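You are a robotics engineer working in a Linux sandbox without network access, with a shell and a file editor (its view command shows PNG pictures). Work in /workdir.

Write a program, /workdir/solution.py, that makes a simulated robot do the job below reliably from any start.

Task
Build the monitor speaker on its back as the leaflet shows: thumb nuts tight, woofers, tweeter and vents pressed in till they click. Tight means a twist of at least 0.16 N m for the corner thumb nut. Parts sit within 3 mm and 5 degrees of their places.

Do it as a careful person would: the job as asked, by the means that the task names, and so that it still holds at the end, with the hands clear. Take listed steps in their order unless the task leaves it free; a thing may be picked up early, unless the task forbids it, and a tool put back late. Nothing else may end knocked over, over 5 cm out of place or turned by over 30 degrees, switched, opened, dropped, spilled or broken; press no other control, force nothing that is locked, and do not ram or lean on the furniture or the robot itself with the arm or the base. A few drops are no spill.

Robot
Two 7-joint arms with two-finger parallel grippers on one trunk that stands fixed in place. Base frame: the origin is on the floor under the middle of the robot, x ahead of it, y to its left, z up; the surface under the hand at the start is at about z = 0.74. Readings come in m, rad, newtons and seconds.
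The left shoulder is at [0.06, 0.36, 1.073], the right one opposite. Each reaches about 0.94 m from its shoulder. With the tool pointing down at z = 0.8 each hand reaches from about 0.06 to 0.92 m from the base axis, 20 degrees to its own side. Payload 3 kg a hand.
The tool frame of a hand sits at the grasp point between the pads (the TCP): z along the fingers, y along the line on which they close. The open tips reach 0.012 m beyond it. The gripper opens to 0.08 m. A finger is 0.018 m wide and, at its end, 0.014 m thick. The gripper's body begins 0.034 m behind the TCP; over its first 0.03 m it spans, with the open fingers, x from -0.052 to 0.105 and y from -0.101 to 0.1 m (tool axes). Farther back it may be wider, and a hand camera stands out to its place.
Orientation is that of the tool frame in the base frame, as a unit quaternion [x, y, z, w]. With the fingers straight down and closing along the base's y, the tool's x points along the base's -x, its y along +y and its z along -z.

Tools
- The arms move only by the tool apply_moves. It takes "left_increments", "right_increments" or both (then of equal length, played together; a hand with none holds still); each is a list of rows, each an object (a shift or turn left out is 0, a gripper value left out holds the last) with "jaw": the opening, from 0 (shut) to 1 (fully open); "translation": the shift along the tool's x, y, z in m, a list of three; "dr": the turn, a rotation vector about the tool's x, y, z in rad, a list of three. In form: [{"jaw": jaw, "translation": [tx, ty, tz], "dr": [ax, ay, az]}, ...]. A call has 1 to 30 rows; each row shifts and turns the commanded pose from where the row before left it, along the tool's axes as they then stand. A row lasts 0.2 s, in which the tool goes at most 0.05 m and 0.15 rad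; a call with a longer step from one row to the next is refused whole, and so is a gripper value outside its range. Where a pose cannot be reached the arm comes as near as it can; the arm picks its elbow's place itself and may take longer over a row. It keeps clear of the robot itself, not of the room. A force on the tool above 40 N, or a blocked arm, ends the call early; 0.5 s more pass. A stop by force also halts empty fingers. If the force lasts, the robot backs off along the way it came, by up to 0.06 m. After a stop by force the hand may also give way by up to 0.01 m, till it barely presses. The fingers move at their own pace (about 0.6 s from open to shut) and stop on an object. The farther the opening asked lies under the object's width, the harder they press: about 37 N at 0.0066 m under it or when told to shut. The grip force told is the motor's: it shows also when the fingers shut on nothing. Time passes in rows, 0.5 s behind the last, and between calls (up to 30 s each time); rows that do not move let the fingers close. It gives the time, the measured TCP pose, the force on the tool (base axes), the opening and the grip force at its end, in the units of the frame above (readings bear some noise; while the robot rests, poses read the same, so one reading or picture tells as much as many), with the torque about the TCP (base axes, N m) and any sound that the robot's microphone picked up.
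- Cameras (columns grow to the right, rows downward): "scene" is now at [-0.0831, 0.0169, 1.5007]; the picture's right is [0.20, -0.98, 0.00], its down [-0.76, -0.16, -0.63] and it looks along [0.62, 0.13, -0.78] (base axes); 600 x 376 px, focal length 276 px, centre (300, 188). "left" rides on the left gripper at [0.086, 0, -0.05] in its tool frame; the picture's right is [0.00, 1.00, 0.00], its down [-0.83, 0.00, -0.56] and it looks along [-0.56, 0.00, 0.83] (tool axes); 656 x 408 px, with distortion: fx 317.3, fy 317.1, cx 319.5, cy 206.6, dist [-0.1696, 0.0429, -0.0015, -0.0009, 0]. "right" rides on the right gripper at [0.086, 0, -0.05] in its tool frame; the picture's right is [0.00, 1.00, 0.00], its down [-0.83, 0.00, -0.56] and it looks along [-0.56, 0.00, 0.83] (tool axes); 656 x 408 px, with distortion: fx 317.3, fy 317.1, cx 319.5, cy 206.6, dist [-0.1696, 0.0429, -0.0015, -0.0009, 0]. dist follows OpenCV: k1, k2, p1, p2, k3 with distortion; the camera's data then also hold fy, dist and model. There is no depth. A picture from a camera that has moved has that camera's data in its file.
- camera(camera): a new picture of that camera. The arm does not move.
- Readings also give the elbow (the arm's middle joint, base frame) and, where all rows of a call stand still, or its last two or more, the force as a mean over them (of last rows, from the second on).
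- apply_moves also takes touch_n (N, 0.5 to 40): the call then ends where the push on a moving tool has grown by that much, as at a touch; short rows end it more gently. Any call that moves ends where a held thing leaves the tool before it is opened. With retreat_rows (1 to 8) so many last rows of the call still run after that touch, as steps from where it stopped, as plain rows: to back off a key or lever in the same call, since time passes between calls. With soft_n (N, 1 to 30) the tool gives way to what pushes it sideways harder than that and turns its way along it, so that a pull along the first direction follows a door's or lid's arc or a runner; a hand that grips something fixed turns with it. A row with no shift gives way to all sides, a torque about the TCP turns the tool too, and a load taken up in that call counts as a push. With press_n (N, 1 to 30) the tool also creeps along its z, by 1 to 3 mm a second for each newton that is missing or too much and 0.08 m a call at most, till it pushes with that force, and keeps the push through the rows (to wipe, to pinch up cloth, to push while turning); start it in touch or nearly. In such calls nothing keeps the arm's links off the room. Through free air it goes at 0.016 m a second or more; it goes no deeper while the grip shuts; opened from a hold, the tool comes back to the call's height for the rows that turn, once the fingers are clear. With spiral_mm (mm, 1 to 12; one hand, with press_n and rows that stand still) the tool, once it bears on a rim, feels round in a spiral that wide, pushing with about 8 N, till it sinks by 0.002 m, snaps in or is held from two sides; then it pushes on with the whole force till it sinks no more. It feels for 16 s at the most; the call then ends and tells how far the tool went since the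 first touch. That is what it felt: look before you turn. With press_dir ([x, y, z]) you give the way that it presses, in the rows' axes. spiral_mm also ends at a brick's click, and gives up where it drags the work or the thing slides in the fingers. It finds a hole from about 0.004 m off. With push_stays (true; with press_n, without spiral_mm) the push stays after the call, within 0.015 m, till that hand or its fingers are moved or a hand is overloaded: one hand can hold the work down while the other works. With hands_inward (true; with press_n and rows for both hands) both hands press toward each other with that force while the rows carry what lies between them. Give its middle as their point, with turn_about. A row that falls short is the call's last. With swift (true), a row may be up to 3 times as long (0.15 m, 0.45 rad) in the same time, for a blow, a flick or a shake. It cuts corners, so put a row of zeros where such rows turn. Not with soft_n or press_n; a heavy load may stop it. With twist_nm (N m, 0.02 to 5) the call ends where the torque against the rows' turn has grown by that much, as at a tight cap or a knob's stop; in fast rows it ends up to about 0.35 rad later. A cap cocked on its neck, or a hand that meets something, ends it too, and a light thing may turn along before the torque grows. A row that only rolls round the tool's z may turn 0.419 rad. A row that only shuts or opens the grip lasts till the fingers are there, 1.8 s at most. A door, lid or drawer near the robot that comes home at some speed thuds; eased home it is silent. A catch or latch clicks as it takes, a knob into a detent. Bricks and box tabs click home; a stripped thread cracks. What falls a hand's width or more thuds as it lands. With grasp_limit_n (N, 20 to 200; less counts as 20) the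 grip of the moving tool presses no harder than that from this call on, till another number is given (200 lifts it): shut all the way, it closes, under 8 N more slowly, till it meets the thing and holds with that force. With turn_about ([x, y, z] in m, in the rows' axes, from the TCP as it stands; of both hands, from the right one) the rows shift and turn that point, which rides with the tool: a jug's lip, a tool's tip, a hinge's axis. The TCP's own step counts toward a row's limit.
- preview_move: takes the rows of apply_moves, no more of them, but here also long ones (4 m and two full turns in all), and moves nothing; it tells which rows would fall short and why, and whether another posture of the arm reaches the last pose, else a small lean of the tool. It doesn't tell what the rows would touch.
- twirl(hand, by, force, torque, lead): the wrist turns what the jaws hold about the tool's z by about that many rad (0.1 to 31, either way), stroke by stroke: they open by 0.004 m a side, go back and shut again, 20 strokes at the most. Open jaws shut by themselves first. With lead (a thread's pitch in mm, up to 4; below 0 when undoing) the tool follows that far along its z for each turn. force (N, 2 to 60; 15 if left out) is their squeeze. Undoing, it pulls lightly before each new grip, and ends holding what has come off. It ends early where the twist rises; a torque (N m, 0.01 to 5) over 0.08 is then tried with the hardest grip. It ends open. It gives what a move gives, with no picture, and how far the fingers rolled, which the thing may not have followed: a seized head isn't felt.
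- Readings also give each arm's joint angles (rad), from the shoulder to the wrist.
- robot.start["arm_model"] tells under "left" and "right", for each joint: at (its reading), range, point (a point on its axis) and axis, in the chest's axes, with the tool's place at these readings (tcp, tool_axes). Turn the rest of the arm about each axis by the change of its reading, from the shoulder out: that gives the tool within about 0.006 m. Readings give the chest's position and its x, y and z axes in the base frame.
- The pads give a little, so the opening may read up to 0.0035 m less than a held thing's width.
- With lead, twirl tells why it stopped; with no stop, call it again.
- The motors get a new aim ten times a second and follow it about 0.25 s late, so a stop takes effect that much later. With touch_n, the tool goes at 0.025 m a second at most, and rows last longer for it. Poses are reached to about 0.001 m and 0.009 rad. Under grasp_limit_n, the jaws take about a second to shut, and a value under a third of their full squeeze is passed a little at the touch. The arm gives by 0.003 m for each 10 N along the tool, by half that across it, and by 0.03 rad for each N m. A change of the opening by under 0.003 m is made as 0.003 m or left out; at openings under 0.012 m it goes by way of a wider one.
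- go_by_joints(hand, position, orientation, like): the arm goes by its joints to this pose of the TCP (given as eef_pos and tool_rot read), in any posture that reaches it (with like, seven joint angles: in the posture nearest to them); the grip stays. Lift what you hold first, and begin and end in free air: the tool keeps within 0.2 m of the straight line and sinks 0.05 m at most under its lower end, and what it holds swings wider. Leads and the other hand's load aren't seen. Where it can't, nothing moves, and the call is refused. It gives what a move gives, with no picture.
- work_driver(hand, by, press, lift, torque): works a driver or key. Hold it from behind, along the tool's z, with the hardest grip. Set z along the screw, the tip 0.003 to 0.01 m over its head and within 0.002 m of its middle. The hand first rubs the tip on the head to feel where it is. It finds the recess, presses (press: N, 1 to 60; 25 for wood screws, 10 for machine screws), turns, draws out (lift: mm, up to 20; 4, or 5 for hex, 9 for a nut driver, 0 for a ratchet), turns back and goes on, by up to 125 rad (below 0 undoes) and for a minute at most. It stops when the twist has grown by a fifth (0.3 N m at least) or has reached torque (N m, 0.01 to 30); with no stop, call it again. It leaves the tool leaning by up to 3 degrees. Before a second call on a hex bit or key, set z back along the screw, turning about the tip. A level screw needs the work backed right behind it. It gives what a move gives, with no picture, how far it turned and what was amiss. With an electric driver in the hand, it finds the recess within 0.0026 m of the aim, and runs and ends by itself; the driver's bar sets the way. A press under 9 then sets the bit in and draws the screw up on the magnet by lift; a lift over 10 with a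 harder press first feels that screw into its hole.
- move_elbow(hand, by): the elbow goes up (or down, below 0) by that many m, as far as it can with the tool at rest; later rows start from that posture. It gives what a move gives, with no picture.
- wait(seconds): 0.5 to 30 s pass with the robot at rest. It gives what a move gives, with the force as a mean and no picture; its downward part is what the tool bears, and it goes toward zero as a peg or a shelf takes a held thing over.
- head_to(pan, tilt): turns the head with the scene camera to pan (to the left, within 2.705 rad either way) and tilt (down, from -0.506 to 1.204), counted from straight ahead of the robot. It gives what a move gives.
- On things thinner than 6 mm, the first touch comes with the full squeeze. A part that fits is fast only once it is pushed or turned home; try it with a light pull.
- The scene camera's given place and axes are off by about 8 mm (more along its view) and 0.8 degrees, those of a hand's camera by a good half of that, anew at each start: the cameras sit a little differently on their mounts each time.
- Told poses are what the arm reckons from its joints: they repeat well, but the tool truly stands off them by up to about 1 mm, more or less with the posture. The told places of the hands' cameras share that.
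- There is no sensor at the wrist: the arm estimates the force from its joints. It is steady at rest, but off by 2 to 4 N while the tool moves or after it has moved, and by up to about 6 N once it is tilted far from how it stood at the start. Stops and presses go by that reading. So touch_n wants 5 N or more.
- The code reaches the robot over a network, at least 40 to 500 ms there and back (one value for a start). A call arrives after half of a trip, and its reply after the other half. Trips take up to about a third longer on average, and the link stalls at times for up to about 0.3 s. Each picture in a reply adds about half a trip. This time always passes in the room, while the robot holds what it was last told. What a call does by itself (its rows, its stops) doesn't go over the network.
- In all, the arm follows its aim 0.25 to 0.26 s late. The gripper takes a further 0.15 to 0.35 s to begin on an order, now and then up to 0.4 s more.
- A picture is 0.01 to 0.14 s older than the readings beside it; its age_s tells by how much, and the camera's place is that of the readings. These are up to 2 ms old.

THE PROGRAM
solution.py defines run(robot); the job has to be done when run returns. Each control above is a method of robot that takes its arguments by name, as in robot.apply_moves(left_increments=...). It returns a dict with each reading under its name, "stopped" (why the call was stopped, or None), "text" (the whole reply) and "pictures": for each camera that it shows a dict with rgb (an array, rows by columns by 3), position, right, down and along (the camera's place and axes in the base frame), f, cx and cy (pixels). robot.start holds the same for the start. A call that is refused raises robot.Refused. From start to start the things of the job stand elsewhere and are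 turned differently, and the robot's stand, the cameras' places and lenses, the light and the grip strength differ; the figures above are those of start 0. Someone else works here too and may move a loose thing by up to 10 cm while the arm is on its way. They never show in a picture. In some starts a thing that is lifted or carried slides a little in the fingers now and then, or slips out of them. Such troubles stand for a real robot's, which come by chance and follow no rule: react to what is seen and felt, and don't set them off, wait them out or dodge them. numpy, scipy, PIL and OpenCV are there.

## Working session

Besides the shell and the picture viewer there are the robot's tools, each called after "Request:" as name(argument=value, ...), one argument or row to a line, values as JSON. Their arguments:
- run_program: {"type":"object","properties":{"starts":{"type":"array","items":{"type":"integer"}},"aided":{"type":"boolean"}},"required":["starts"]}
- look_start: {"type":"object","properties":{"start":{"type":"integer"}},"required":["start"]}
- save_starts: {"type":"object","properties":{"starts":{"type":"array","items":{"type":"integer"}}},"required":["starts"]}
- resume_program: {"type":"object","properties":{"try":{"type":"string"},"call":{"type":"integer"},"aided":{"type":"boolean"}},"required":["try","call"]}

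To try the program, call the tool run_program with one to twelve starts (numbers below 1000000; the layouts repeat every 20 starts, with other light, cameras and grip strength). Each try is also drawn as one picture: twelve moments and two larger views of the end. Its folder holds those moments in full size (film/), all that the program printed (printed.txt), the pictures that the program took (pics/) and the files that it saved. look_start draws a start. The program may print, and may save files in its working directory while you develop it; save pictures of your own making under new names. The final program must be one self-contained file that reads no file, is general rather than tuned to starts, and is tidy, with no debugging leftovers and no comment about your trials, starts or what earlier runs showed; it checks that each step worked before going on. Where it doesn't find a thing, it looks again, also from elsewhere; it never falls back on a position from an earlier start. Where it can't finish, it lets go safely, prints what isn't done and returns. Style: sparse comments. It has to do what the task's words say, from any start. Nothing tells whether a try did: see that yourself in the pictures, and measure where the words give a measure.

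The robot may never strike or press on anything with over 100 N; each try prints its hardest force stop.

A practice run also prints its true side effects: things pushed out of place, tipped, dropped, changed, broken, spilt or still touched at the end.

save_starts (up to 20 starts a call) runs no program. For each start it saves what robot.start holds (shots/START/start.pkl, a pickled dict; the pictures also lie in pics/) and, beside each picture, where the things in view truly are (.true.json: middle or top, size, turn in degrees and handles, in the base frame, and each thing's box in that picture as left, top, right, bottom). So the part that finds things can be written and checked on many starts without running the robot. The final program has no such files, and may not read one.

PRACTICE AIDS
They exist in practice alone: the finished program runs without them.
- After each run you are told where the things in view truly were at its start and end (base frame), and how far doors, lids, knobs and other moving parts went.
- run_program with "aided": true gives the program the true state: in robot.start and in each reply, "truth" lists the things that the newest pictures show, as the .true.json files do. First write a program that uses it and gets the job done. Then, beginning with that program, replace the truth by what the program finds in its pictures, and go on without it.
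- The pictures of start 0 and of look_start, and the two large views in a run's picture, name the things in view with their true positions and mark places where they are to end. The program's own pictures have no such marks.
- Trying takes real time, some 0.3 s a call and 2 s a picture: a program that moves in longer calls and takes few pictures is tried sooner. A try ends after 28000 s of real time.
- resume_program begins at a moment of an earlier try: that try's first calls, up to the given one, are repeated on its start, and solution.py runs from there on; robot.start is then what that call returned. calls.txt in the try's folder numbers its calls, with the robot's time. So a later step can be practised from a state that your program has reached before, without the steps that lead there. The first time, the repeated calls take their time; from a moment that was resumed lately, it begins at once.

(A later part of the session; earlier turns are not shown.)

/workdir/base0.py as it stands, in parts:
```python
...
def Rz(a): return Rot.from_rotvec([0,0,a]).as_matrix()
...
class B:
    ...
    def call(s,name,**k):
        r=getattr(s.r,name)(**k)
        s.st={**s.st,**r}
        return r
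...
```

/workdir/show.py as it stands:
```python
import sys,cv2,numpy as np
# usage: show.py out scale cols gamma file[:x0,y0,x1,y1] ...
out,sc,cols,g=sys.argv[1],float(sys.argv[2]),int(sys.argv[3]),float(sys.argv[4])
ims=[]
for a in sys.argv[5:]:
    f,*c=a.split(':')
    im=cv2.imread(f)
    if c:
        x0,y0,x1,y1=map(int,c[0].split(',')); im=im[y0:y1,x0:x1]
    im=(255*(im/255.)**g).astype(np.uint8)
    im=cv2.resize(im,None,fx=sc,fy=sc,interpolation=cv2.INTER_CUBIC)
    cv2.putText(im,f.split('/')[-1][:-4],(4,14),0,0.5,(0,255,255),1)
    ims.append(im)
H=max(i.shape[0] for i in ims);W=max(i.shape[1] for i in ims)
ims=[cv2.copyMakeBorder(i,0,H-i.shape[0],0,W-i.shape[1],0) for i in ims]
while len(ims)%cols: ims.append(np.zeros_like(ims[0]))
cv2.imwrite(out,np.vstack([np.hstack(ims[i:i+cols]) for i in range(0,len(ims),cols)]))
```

View /workdir/v/b.png

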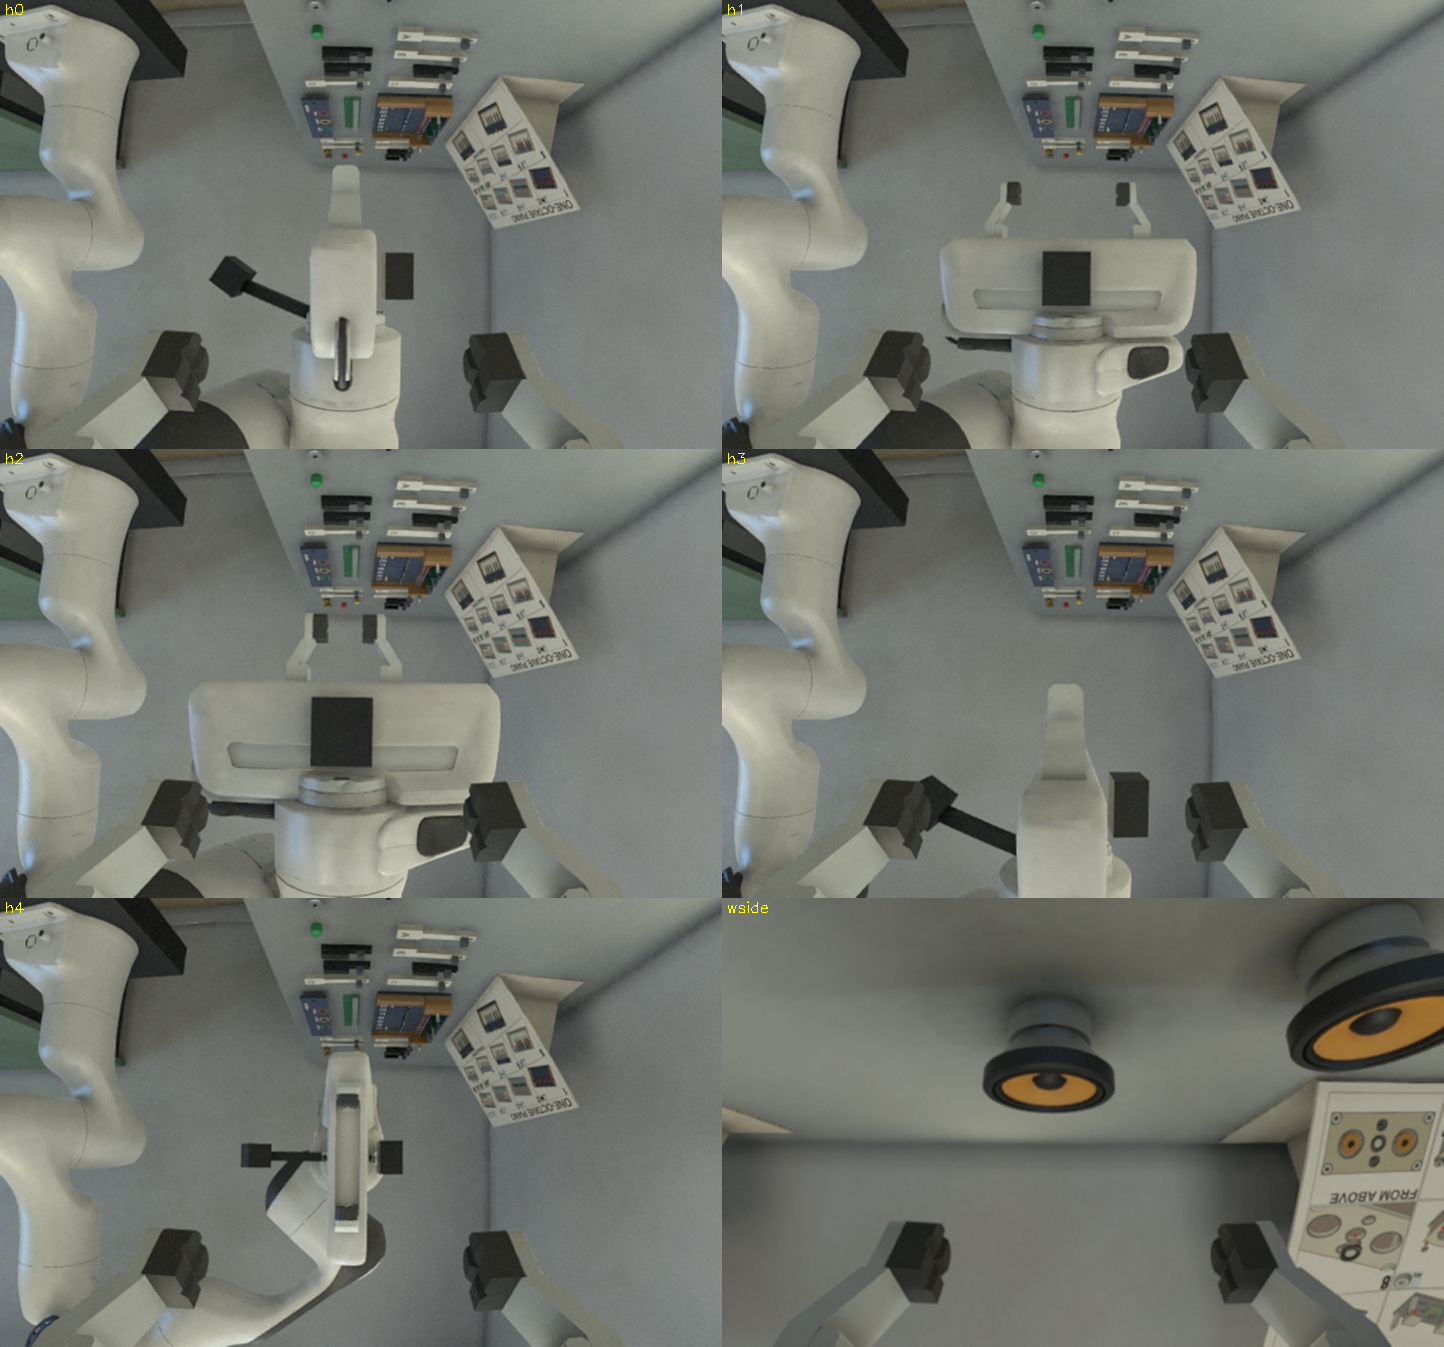

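View /workdir/v/a.png

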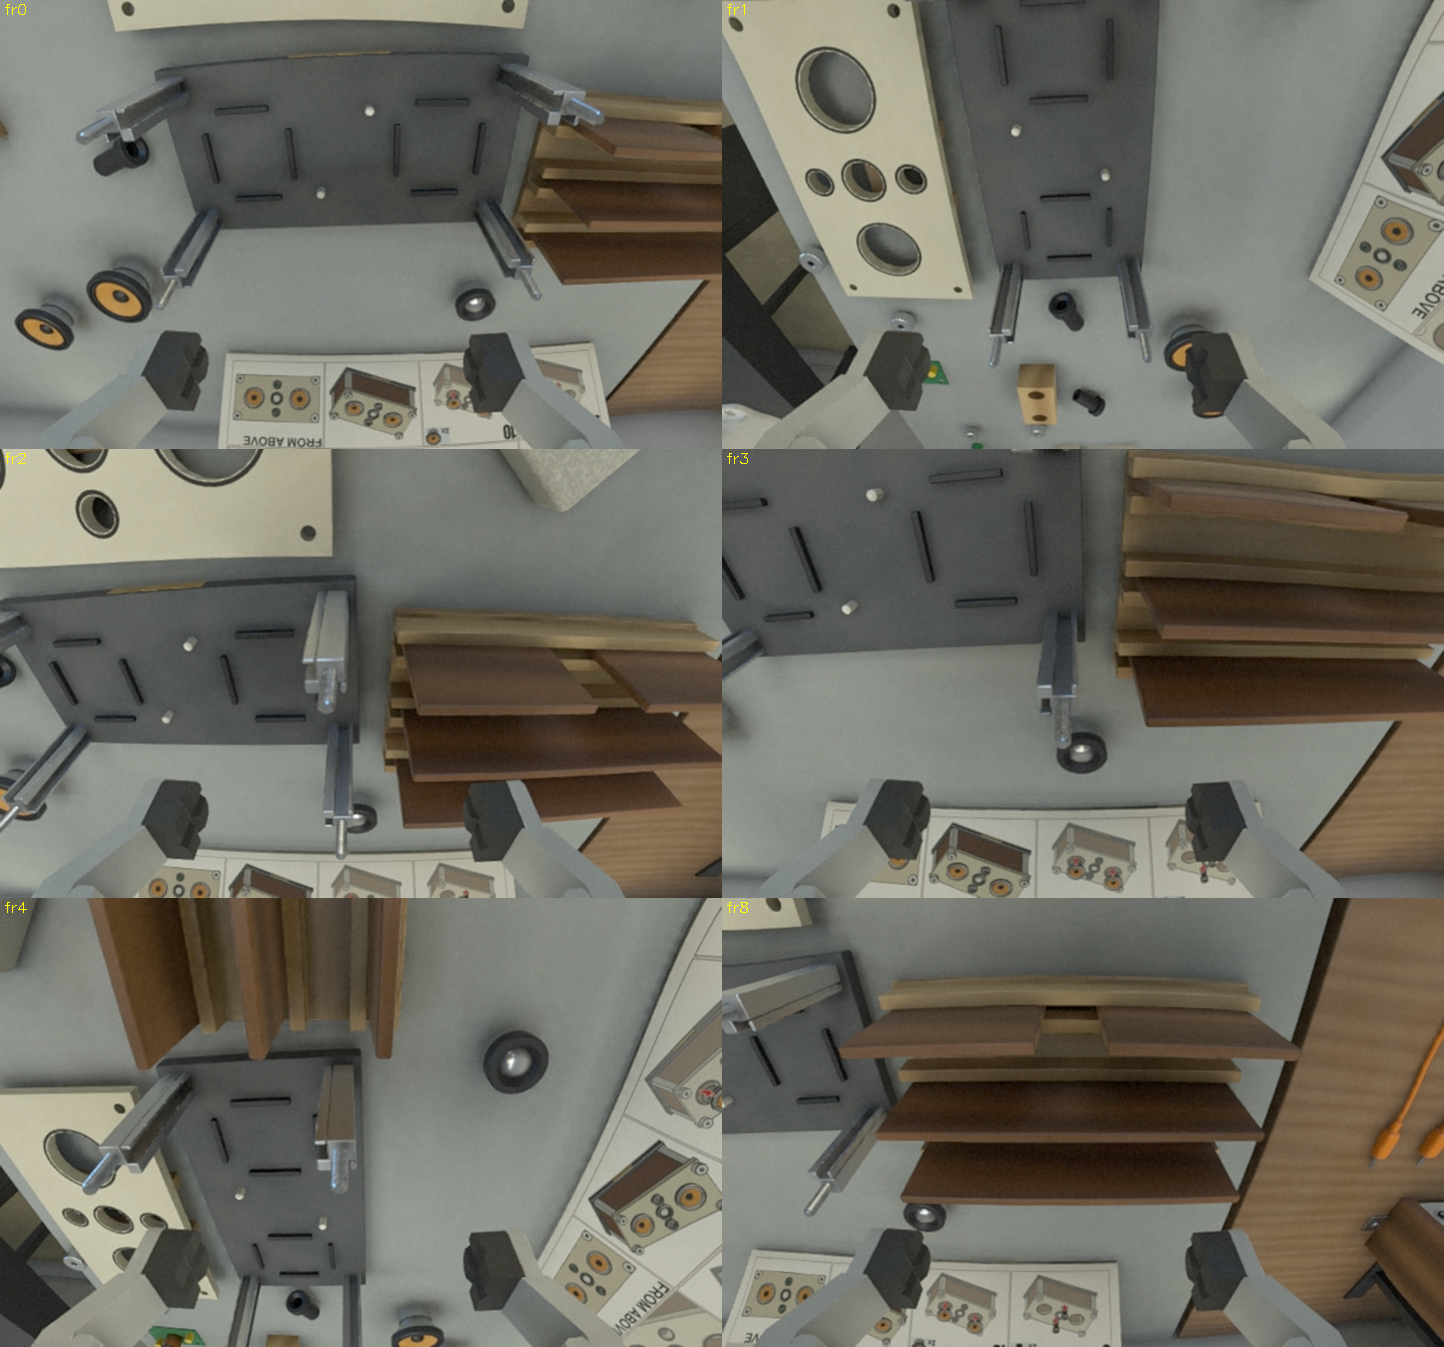

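```bash
cd /workdir; R=runs/004_start0; python3 show.py v/a.png 2.2 1 0.8 $R/cl5.png;  python3 show.py v/b.png 4 2 0.6 $R/fr2.png:230,110,390,270  $R/fr3.png:230,140,390,300 $R/fr5.png:240,120,400,280 $R/fr0.png:420,20,580,180
```

```text
(no output)
```

View /workdir/v/a.png

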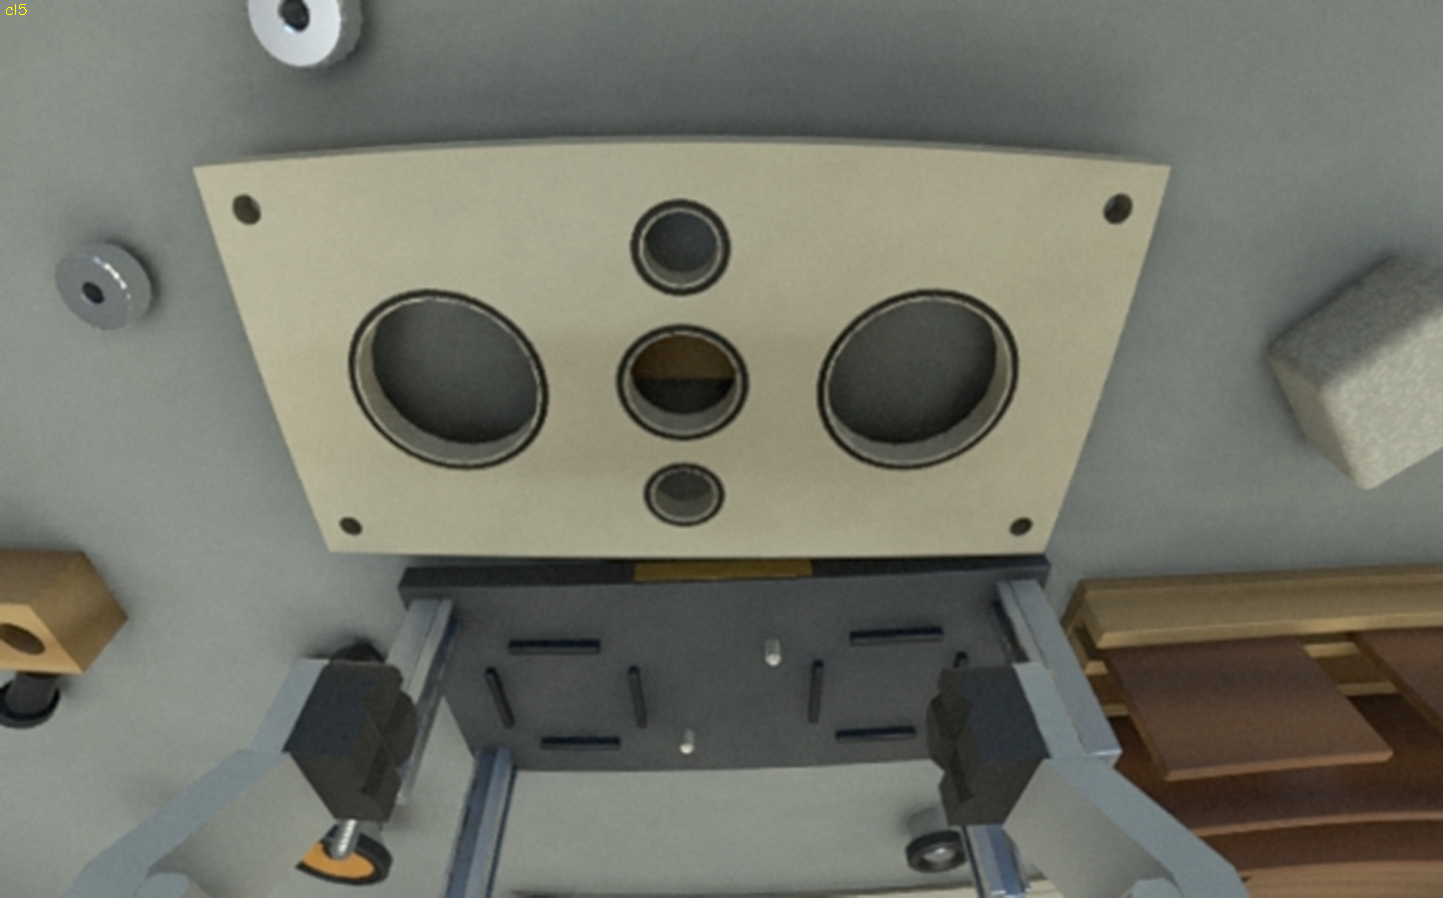

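View /workdir/v/b.png

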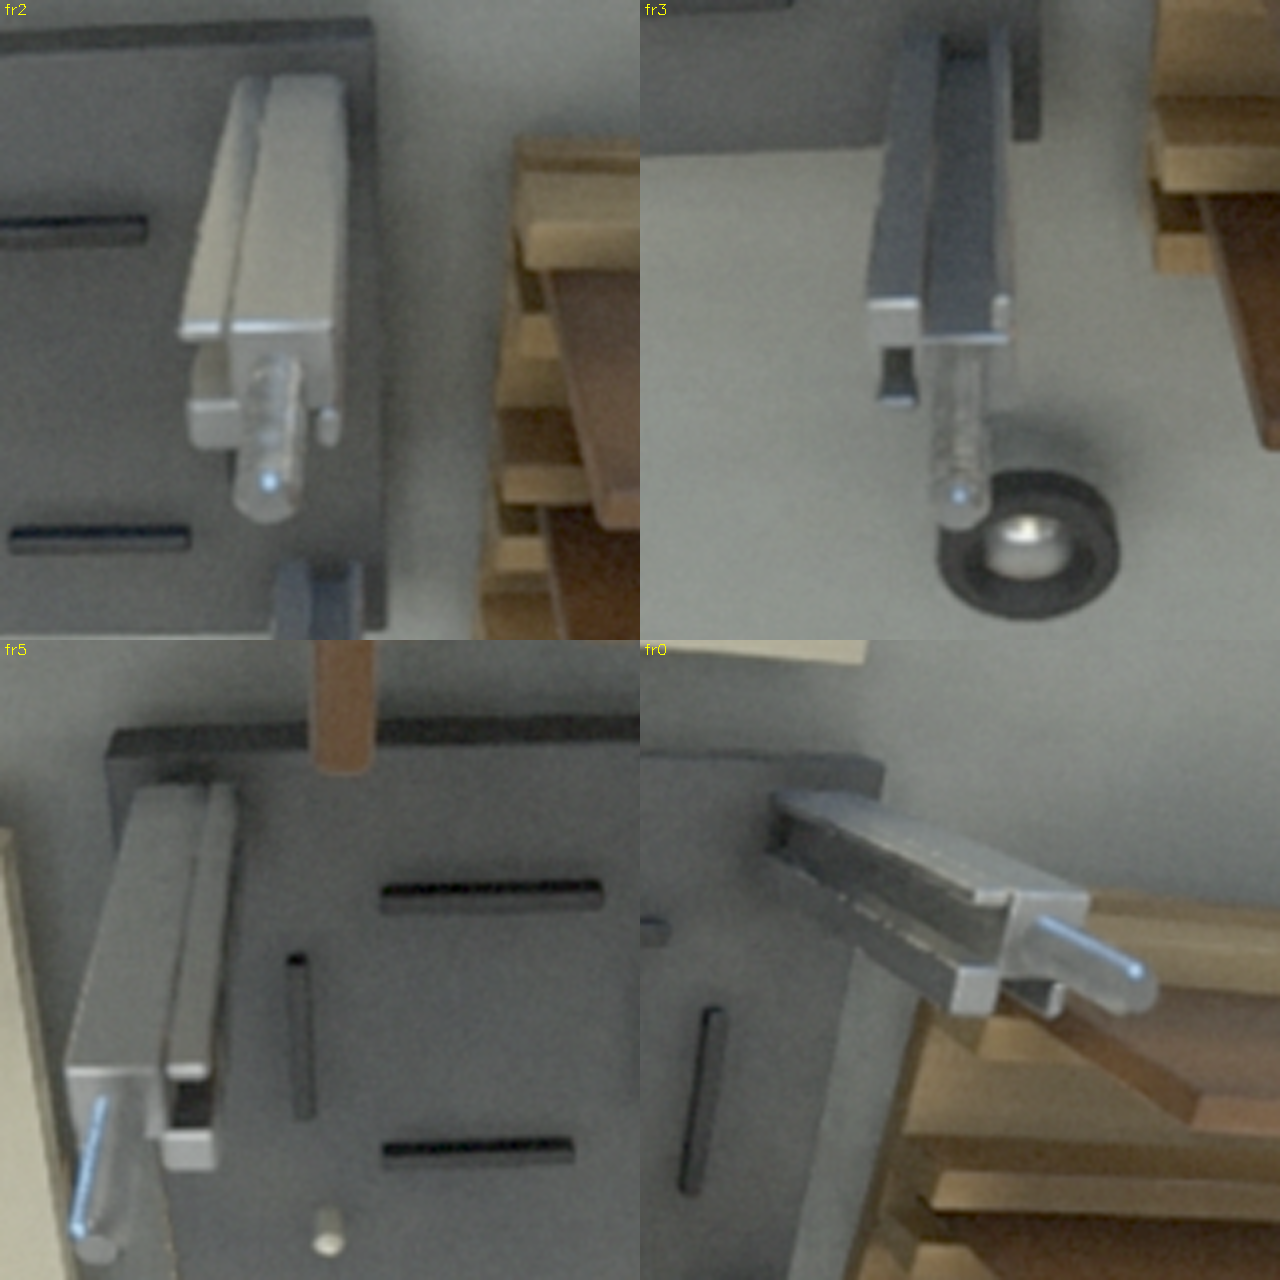

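```bash
cd /workdir; mkdir -p src; cat > src/a_geom.py <<'E'
"""Builds the monitor speaker on its back, step by step as the leaflet shows."""
import cv2
import numpy as np
from scipy.spatial.transform import Rotation

DEG = np.pi / 180
MM = 1e-3
UP = np.array([0.0, 0.0, 1.0])
DOWN = np.diag([-1.0, 1.0, -1.0])
TABLE = 0.74


# ---------------------------------------------------------------- geometry

def rot(vector):
    return cv2.Rodrigues(np.asarray(vector, float))[0]


def rotvec(R):
    return Rotation.from_matrix(R).as_rotvec()


def rz(angle):
    return rot([0, 0, angle])


def pose(p=(0, 0, 0), R=None):
    T = np.eye(4)
    T[:3, 3] = p
    if R is not None:
        T[:3, :3] = R
    return T


def flat(x, y, z, yaw=0.0):
    return pose([x, y, z], rz(yaw))


def inv(T):
    return pose(-T[:3, :3].T @ T[:3, 3], T[:3, :3].T)


def apply(T, points):
    return np.asarray(points, float) @ T[:3, :3].T + T[:3, 3]


def nudge(T, step):
    """T shifted and turned along its own axes."""
    return T @ pose(step[:3], rot(step[3:]))


def shifted(T, by):
    return pose(T[:3, 3] + by, T[:3, :3])


def yaw_of(T):
    return np.arctan2(T[1, 0], T[0, 0])


def wrap(angle, period=2 * np.pi):
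    return (angle + period / 2) % period - period / 2


def norm(v):
    return float(np.linalg.norm(v))


def unit(v):
    v = np.asarray(v, float)
    return v / np.maximum(np.linalg.norm(v, axis=-1, keepdims=True), 1e-12)
E
cat > vis0.py <<'E'
exec(open('/workdir/src/a_geom.py').read())
import pickle
class View:
    def __init__(s,pic,fix=np.eye(4)):
        s.rgb=pic['rgb']; s.img=pic['rgb'].astype(np.float32)
        R=np.array([pic['right'],pic['down'],pic['along']]).T
        u,_,vt=np.linalg.svd(R)
        s.told=pose(pic['position'],u@vt); s.T=s.told@fix
        s.f=np.array([pic['f'],pic.get('fy',pic['f'])]); s.c=np.array([pic['cx'],pic['cy']]); s.dist=np.array(pic.get('dist',np.zeros(5)))
    def project(s,P,T=None):
        T=s.T if T is None else T
        q=(np.asarray(P,float)-T[:3,3])@T[:3,:3]
        z=np.maximum(q[...,2],1e-3); x=q[...,0]/z;y=q[...,1]/z
        r2=np.minimum(x*x+y*y,4); k1,k2,p1,p2,k3=s.dist
        g=1+r2*(k1+r2*(k2+r2*k3))
        return np.stack([x*g+2*p1*x*y+p2*(r2+2*x*x),y*g+p1*(r2+2*y*y)+2*p2*x*y],-1)*s.f+s.c
    def ray(s,uv):
        K=np.array([[s.f[0],0,s.c[0]],[0,s.f[1],s.c[1]],[0,0,1]])
        xy=cv2.undistortPointsIter(np.array(uv,float).reshape(-1,1,2),K,s.dist,None,None,(3,30,1e-9)).reshape(-1,2)
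        return unit(np.c_[xy,np.ones(len(xy))]@s.T[:3,:3].T)
    def on_plane(s,uv,z):
        d=s.ray(uv); return s.T[:3,3]+d*((z-s.T[2,3])/d[:,2:3])
    def sample(s,uv):
        uv=np.asarray(uv,np.float32); sh=uv.shape[:-1]
        m=uv.reshape(-1,sh[-1],2)
        return cv2.remap(s.img,m[...,0],m[...,1],cv2.INTER_CUBIC,borderMode=cv2.BORDER_REPLICATE).reshape(*sh,3)
    def ortho(s,T,xr,yr,res):
        X,Y=np.meshgrid(np.arange(xr[0],xr[1],res),np.arange(yr[1],yr[0],-res))
        return s.sample(s.project(apply(T,np.stack([X,Y,0*X],-1))))
def load(f,fix=np.eye(4)):
    d=pickle.load(open(f+'.pkl','rb')); v=View(d['pic'],fix); v.st=d['st']; return v
def circle(x,y,z,r,n):
    a=np.arange(n)*2*np.pi/n
    N=np.c_[np.cos(a),np.sin(a),0*a]
    return np.c_[[x,y,z]+r*N,np.c_[-N[:,1],N[:,0],0*a],N]
def line(a,b,n,N):
    a,b=np.array(a,float),np.array(b,float); t=(np.arange(n)+.5)/n
    return np.c_[a+t[:,None]*(b-a),np.tile(unit(b-a),(n,1)),np.tile(N,(n,1))]
def seek(v,T,E,reach,sign):
    P=apply(T,E[:,:3]); uv=v.project(P)
    t=unit(v.project(P+1e-4*E[:,3:6]@T[:3,:3].T)-uv); n=t[:,::-1]*[1,-1]
    n*=np.sign(((v.project(P+1e-4*E[:,6:9]@T[:3,:3].T)-uv)*n).sum(1))[:,None]
    s=np.arange(-reach-1.5,reach+1.51,0.5)
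    pr=sum(v.sample(uv[:,None]+s[None,:,None]*n[:,None]+k*t[:,None]) for k in(-1,0,1)).mean(2)/3
    g=(pr[:,2:]-pr[:,:-2])*sign[:,None]; s=s[1:-1]
    k=np.argmax(g[:,1:-1]*np.exp(-.5*(s[1:-1]/reach)**2),1)+1; i=np.arange(len(k))
    for _ in range(2):
        k=np.clip(k+(g[i,k+1]>g[i,k])*1-(g[i,k-1]>g[i,k])*1,1,len(s)-2)
    a,b,c=g[i,k-1],g[i,k],g[i,k+1]
    d=s[k]+0.5*np.clip(0.5*(a-c)/np.minimum(a-2*b+c,-1e-6),-1,1)
    ok=(b>5)&(uv[:,0]>4)&(uv[:,0]<652)&(uv[:,1]>4)&(uv[:,1]<404)
    return uv+d[:,None]*n,n,ok
def gn(res,x0,iters=6,scale=0.5,eps=1e-5):
    x=np.array(x0,float)
    for _ in range(iters):
        r=res(x); J=np.array([(res(x+eps*e)-r)/eps for e in np.eye(len(x))]).T
        w=1/(1+(r/scale)**2)
        x-=np.linalg.solve(J.T@(J*w[:,None])+1e-6*np.eye(len(x)),J.T@(w*r))
    return x,res(x)
E
cat > t_cal.py <<'E'
from vis0 import *
R='runs/004_start0/'
v=load('runs/003_start0/b0')
T=flat(0.457,0.13,0.762,-np.pi/2)
o=v.ortho(T,(-.13,.13),(-.07,.07),0.0002)
cv2.imwrite('v/a.png',o[:,:,::-1])
E
python3 t_cal.py
```

```text
[ WARN:0@0.622] global loadsave.cpp:1063 imwrite_ Unsupported depth image for selected encoder is fallbacked to CV_8U.
```

View /workdir/v/a.png

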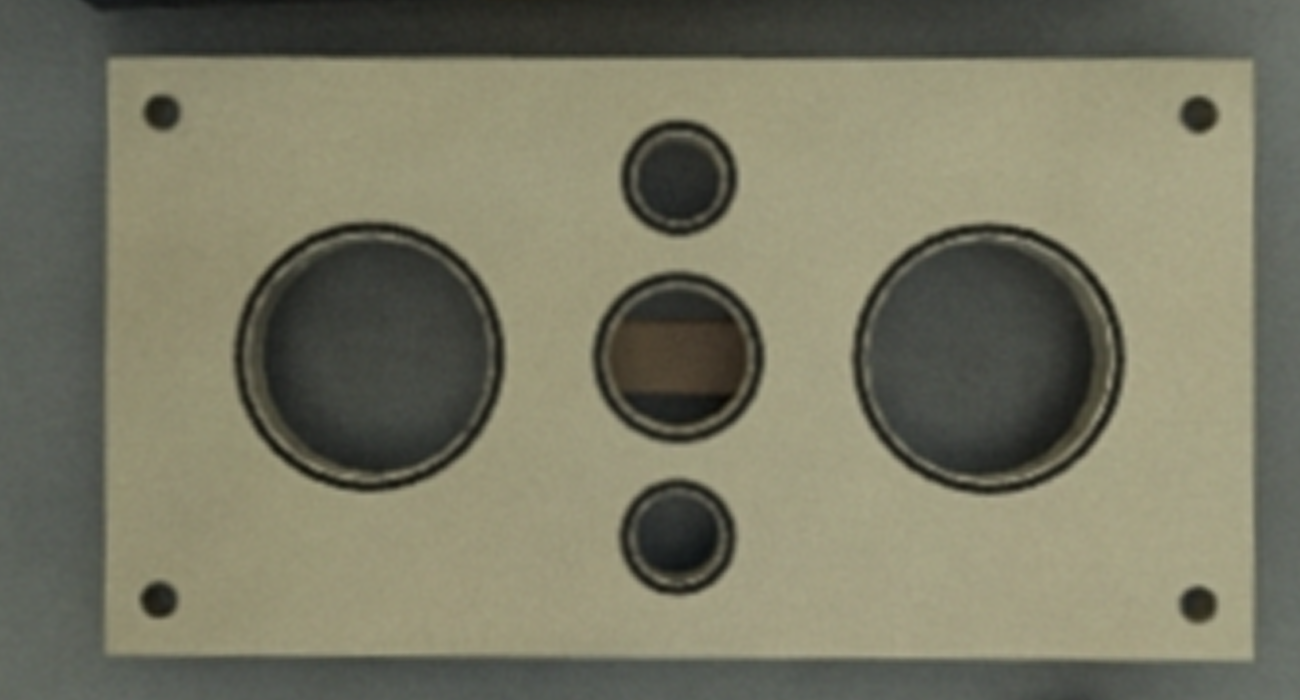

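```bash
cd /workdir; cat > t_cal.py <<'E'
from vis0 import *
np.set_printoptions(precision=3,suppress=True,linewidth=150)
R='runs/004_start0/'
def model(g):
    cx,cy,cr,wx,wr,tr,vy,vr=g
    E=[circle(a*cx,b*cy,0,cr,12) for a in(-1,1) for b in(-1,1)]+[circle(a*wx,0,0,wr,48) for a in(-1,1)]+[circle(0,0,0,tr,32)]+[circle(0,a*vy,0,vr,24) for a in(-1,1)]
    s=[np.ones(sum(map(len,E)))]
    E+=[line([-.11,a*.06,0],[.11,a*.06,0],30,[0,a,0]) for a in(-1,1)]+[line([a*.115,-.055,0],[a*.115,.055,0],16,[a,0,0]) for a in(-1,1)]
    E=np.vstack(E); return E,np.r_[s[0],-np.ones(len(E)-len(s[0]))]
g0=np.array([104,49,3.6,62,27,17,36,11.6])*MM
T0=flat(0.457,0.13,0.762,-np.pi/2)
def pnp(v,T,g):
    E,sg=model(g)
    # coarse
    best=None
    for dx in np.arange(-.012,.0121,.001):
        for dy in np.arange(-.012,.0121,.001):
            Tt=shifted(T,[dx,dy,0])
            a=v.sample(v.project(apply(Tt,E[:,:3]+0.0012*E[:,6:]))[None])-v.sample(v.project(apply(Tt,E[:,:3]-0.0008*E[:,6:]))[None])
            sc=(a[0].mean(1)*sg).mean()
            if best is None or sc>best[0]: best=(sc,Tt)
    T=best[1]
    for reach in(4,3,2,2):
        q,n,ok=seek(v,T,E,reach,sg)
        x,r=gn(lambda x:((v.project(apply(nudge(T,x),E[ok,:3]))-q[ok])*n[ok]).sum(1),np.zeros(6),scale=0.4)
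        T=nudge(T,x)
    ok[ok]=abs(r)<1
    return T,q,n,ok,np.median(abs(r))
out={}
for hand,names in(('left',[R+f'cl{k}' for k in range(8)]+['runs/003_start0/b0','runs/003_start0/f0']),('right',[R+f'cr{k}' for k in range(3)])):
    V=[load(n) for n in names]; M=[pnp(v,T0,g0) for v in V]
    for m in M: print(m[0][:3,3]*1e3,rotvec(m[0][:3,:3]@rz(np.pi/2))/DEG,m[3].sum(),m[4])
    if hand=='left':
        def res(x):
            E,_=model(g0+x[:8])
            return np.concatenate([((v.project(apply(nudge(m[0],x[8+6*i:14+6*i]),E[m[3],:3]))-m[1][m[3]])*m[2][m[3]]).sum(1) for i,(v,m) in enumerate(zip(V,M))])
        x,r=gn(res,np.zeros(8+6*len(V)),scale=.3); g1=g0+x[:8]; print('geom',g1*1e3,np.median(abs(r)))
    E,_=model(g1)
    def res(x):
        T=flat(0.457+x[6],0.13+x[7],0.762+x[8],-np.pi/2+x[9])
        return np.concatenate([((v.project(apply(T,E[m[3],:3]),nudge(v.told,x[:6]))-m[1][m[3]])*m[2][m[3]]).sum(1) for v,m in zip(V,M)]+[[x[8]*3e3]])
    x,r=gn(res,np.zeros(10),scale=2,iters=12); print(hand,x[:3]*1e3,x[3:6]/DEG,x[6:9]*1e3,x[9]/DEG,np.median(abs(r)))
    fix=nudge(np.eye(4),x[:6]); out[hand]=fix
    for n in names:
        m=pnp(load(n,fix),T0,g1); print('  ',m[0][:3,3]*1e3,rotvec(m[0][:3,:3]@rz(np.pi/2))/DEG,m[3].sum(),m[4])
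pickle.dump(out,open('fix0.pkl','wb'))
E
python3 t_cal.py
```

```text
[456.332 124.365 761.604] [-0.161  0.263 -0.346] 316 0.06647223805202648
[451.101 129.665 761.769] [ 0.378  0.361 -0.301] 265 0.07825744736993494
[455.23  135.79  761.567] [ 0.317 -0.109 -0.295] 309 0.09057140142092118
[462.295 128.706 761.512] [-0.396 -0.177 -0.448] 267 0.07825897478636613
[462.337 129.236 761.937] [-0.425 -0.15  -0.384] 265 0.1099744210645845
[456.753 124.514 761.655] [-0.161  0.269 -0.27 ] 316 0.08591651606676376
[451.467 129.419 761.671] [ 0.313  0.315 -0.298] 267 0.0912994271993268
[455.084 135.306 761.765] [ 0.279 -0.175 -0.293] 314 0.10461423108597387
[455.555 124.379 761.547] [-0.304  0.337 -0.19 ] 316 0.06934792265346244
[455.369 124.352 762.871] [-0.358  0.337 -0.151] 287 0.07801978663432019
geom [103.997  49.002   3.536  62.07   27.066  17.06   36.031  11.573] 0.07023305820403875
left [ 4.662 -0.319 -1.324] [-0.373  0.279 -0.055] [-0.158  0.18   1.076] -0.1226592868464415 0.12142819824281116
   [456.79  130.092 763.   ] [ 0.04  -0.084 -0.144] 316 0.07355830272410901
   [456.829 130.159 763.042] [ 0.026  0.101 -0.101] 265 0.062031450333378604
   [456.75  130.252 762.955] [ 0.013  0.144 -0.097] 308 0.07462862918455092
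   [456.739 130.215 762.798] [ 0.029 -0.055 -0.244] 266 0.06678779364724227
   [456.926 130.331 763.262] [-0.005 -0.034 -0.182] 265 0.07758484301830024
   [456.842 130.034 763.059] [ 0.033 -0.087 -0.07 ] 316 0.07279548310307035
   [456.921 130.245 763.021] [-0.034  0.046 -0.1  ] 267 0.06628668385639738
   [456.932 130.098 763.171] [-0.032  0.083 -0.089] 314 0.0782280069322806
   [456.777 130.206 762.749] [-0.03  -0.038 -0.134] 316 0.06809628557043398
   [456.883 130.284 763.078] [-0.078 -0.081 -0.095] 287 0.06332319960910006
[452.397 132.364 762.42 ] [ 0.366  0.336 -0.123] 316 0.12174023917567584
[452.928 125.524 762.251] [-0.38   0.432 -0.122] 259 0.10314490297930268
[458.642 134.071 762.625] [ 0.516 -0.276 -0.023] 261 0.10813106734356392
right [22.236  3.965  3.759] [-0.338 -9.587 13.376] [-0.67  -0.677 -0.002] -16.544078650525748 0.13216087235446095
   [457.067 129.136 760.331] [-0.725 -1.344 -2.872] 53 0.42930202434577147
   [457.8   139.49  762.328] [-1.821 -0.86  -0.32 ] 37 0.8956453655257944
   [456.273 129.053 761.23 ] [-0.137 -1.169 -2.793] 47 0.8688341652762788
```

```bash
cd /workdir; cat > t_fr.py <<'E'
from vis0 import *
fix=pickle.load(open('fix0.pkl','rb'))['left']
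R='runs/004_start0/'
def grid(o,xr,yr,res,step):
    o=(255*(np.clip(o,0,255)/255)**0.6).astype(np.uint8).copy()
    for x in np.arange(np.ceil(xr[0]/step)*step,xr[1],step):
        u=int(round((x-xr[0])/res)); cv2.line(o,(u,0),(u,8),(255,0,0),1); cv2.putText(o,f'{x*1e3:.0f}',(u-10,20),0,0.35,(255,255,0),1)
        for y in np.arange(np.ceil(yr[0]/step)*step,yr[1],step):
            w=int(round((yr[1]-y)/res)); cv2.circle(o,(u,w),1,(255,0,0),-1)
    for y in np.arange(np.ceil(yr[0]/step)*step,yr[1],step):
        w=int(round((yr[1]-y)/res)); cv2.putText(o,f'{y*1e3:.0f}',(2,w+4),0,0.35,(255,255,0),1)
    return o
if __name__=='__main__':
  ims=[]
  for n in ['runs/003_start0/f0',R+'fr0']:
    v=load(n,fix)
    xr,yr=(-.13,.13),(-.07,.07)
    ims.append(grid(v.ortho(flat(0.597,0.145,0.749,-88*DEG),xr,yr,0.0002),xr,yr,0.0002,0.01))
  cv2.imwrite('v/a.png',np.vstack(ims)[:,:,::-1])
E
python3 t_fr.py
```

```text
(no output)
```

View /workdir/v/a.png

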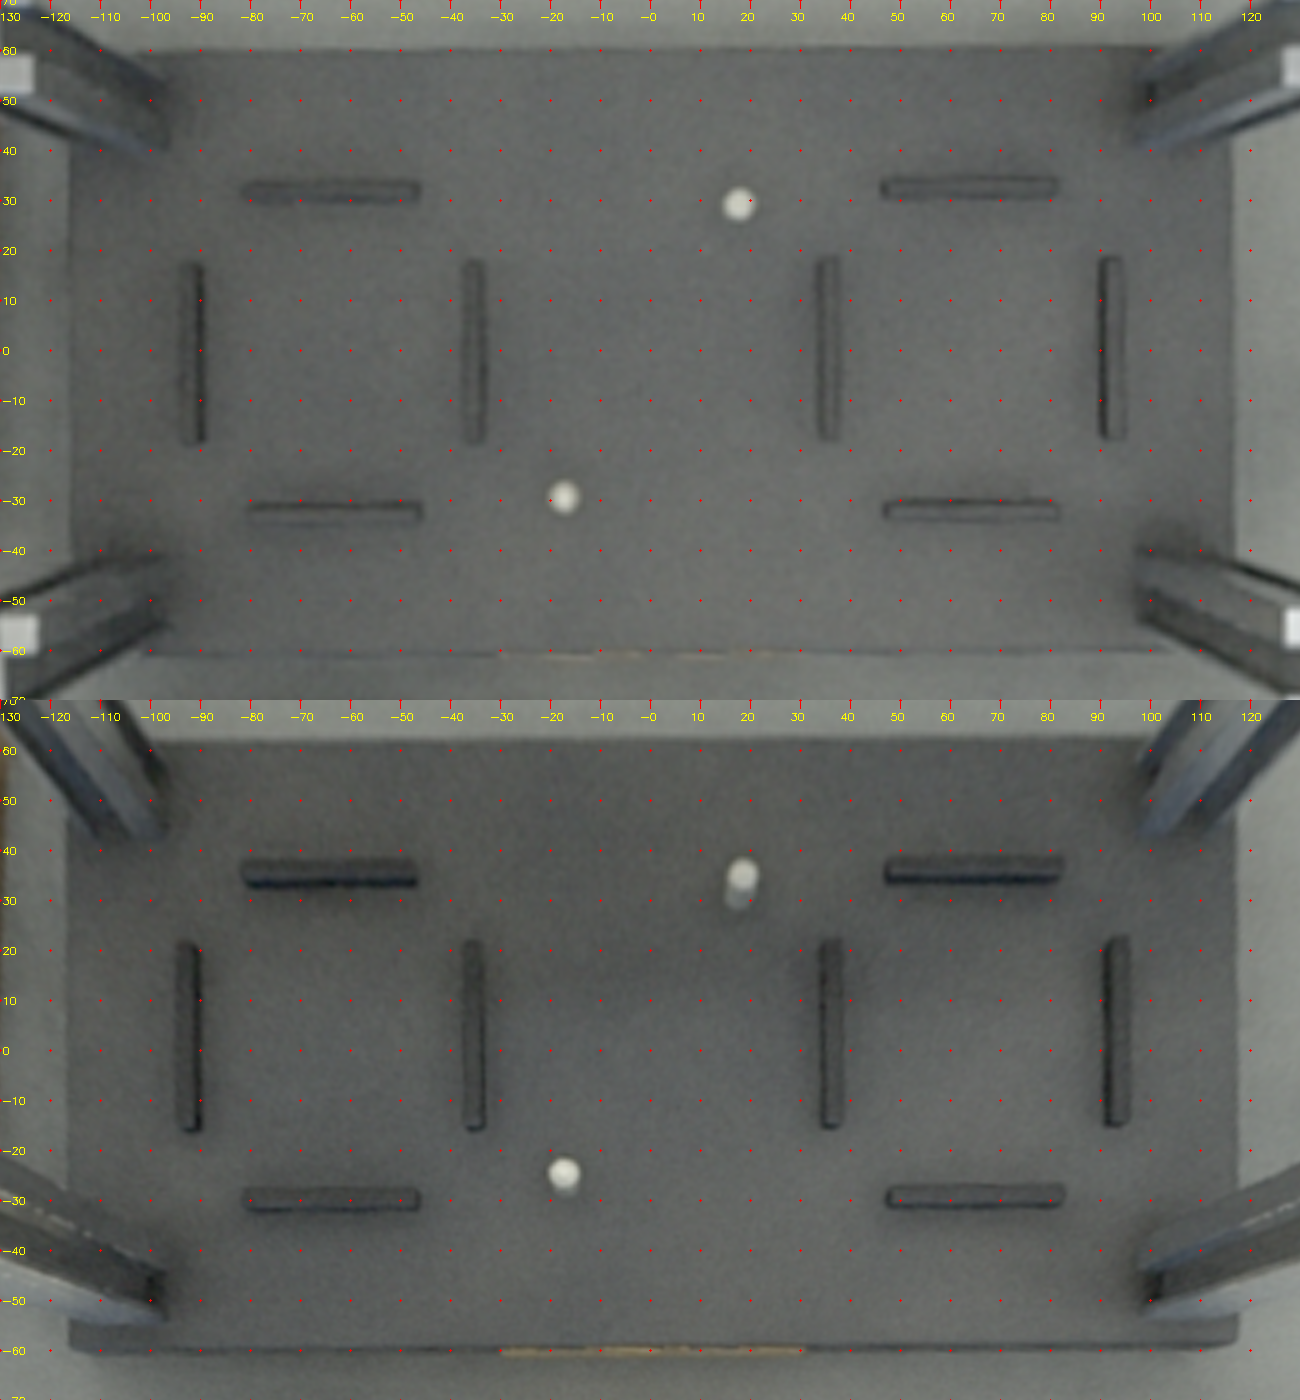

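```bash
cd /workdir; cat > t_fr2.py <<'E'
from t_fr import *
ims=[]
F=flat(0.5972,0.1445,0.0,-87.8*DEG)
def tile(n,sx,sy,z):
    v=load(n,fix); xr=sorted((sx*.090,sx*.118)); yr=sorted((sy*.035,sy*.063))
    return grid(v.ortho(shifted(F,[0,0,z]),xr,yr,0.00008),xr,yr,0.00008,0.002)[:348,:348]
z=0.821
rows=[[tile('runs/003_start0/f0',a,b,z) for a,b in((-1,1),(1,1),(-1,-1),(1,-1))],
[tile(R+'fr3',-1,1,z),tile(R+'fr4',-1,1,z),tile(R+'fr2',-1,-1,z),tile(R+'fr5',-1,-1,z)],
[tile(R+'fr0',-1,1,z),tile(R+'fr6',-1,1,z),tile(R+'fr0',-1,-1,z),tile('runs/003_start0/r0',-1,-1,z)]]
cv2.imwrite('v/a.png',np.vstack([np.hstack(r) for r in rows])[:,:,::-1])
E
sed -i "s/cv2.putText(o,f'{x\*1e3:.0f}',(u-10,20),0,0.35,(255,255,0),1)/cv2.putText(o,f'{abs(x)*1e3:.0f}',(u-8,20),0,0.33,(255,255,0),1)/" t_fr.py; python3 t_fr2.py
```

```text
(no output)
```

View /workdir/v/a.png

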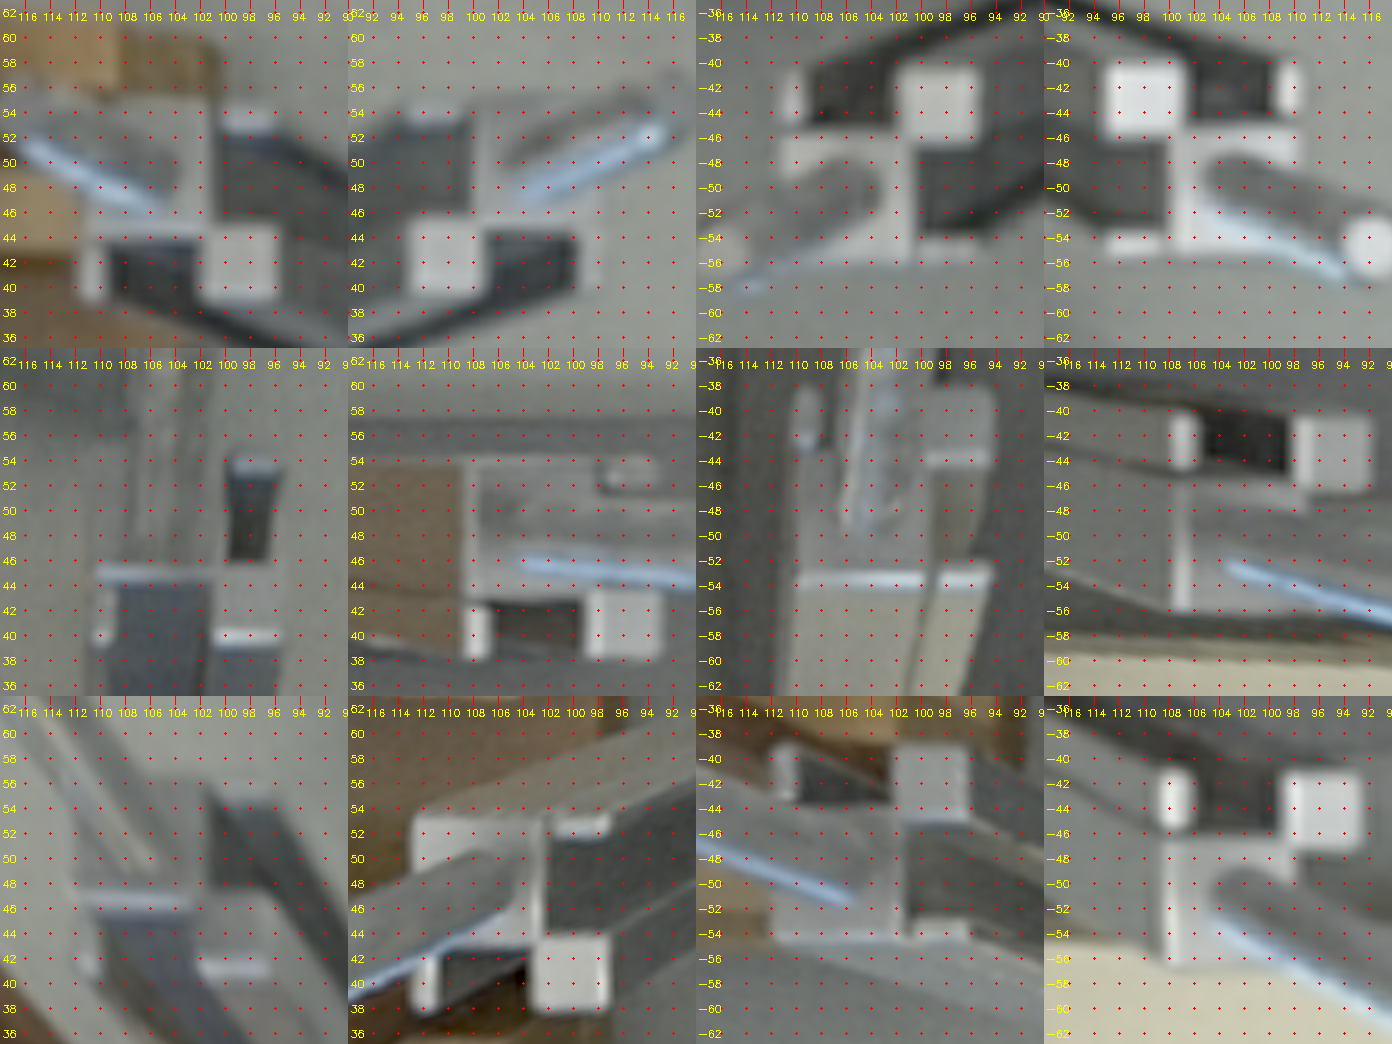

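```bash
cd /workdir; cat base0.py > solution.py; cat >> solution.py <<'E'
def run(robot):
    np.set_printoptions(precision=1,suppress=True,linewidth=150)
    b=B(robot); h='left'
    p0,R0=b.pose(h)
    cmd=[p0.copy(),R0.copy()]
    out=[]
    def rep(tag):
        p,R=b.pose(h)
        out.append(f"{tag} t={b.st['t']} err {(p-cmd[0])*1e3} rot {Rot.from_matrix(R@cmd[1].T).as_rotvec()*1e3} F {b.st[h+'_force']} q {b.st[h+'_joint angles']}")
    def mv(p,R,tag,extra=0,**k):
        rows=b.rows(cmd[0],cmd[1],np.array(p),R,**k)+[{}]*extra
        b.call('apply_moves',left_increments=rows); cmd[:]=[np.array(p),R]; rep(tag)
    mv([0.6,0.15,0.92],Rz(-1.2)@DOWN,'big')
    for i in range(3): mv(cmd[0],cmd[1],'zero')
    b.call('wait',seconds=2); rep('wait')
    for i in range(8): mv(cmd[0]+[0.0003,0,0],cmd[1],'x+.3')
    for i in range(8): mv(cmd[0]-[0.0003,0,0],cmd[1],'x-.3')
    for i in range(8): mv(cmd[0],Rz(0.002)@cmd[1],'yaw+2')
    for i in range(8): mv(cmd[0],Rz(-0.002)@cmd[1],'yaw-2')
    for i in range(5): mv(cmd[0]-[0,0,0.002],cmd[1],'z-2')
    for i in range(3): mv(cmd[0]+[0,0,0.03],cmd[1],'z+30')
    for i in range(3): mv(cmd[0]-[0,0,0.03],cmd[1],'z-30 slow',step=0.004)
    for i in range(3): mv(cmd[0]+[0,0.03,0.0],cmd[1],'y+30 rest',extra=5)
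    print('\n'.join(out))
    print(b.st['text'])
E
```

```text
(no output)
```

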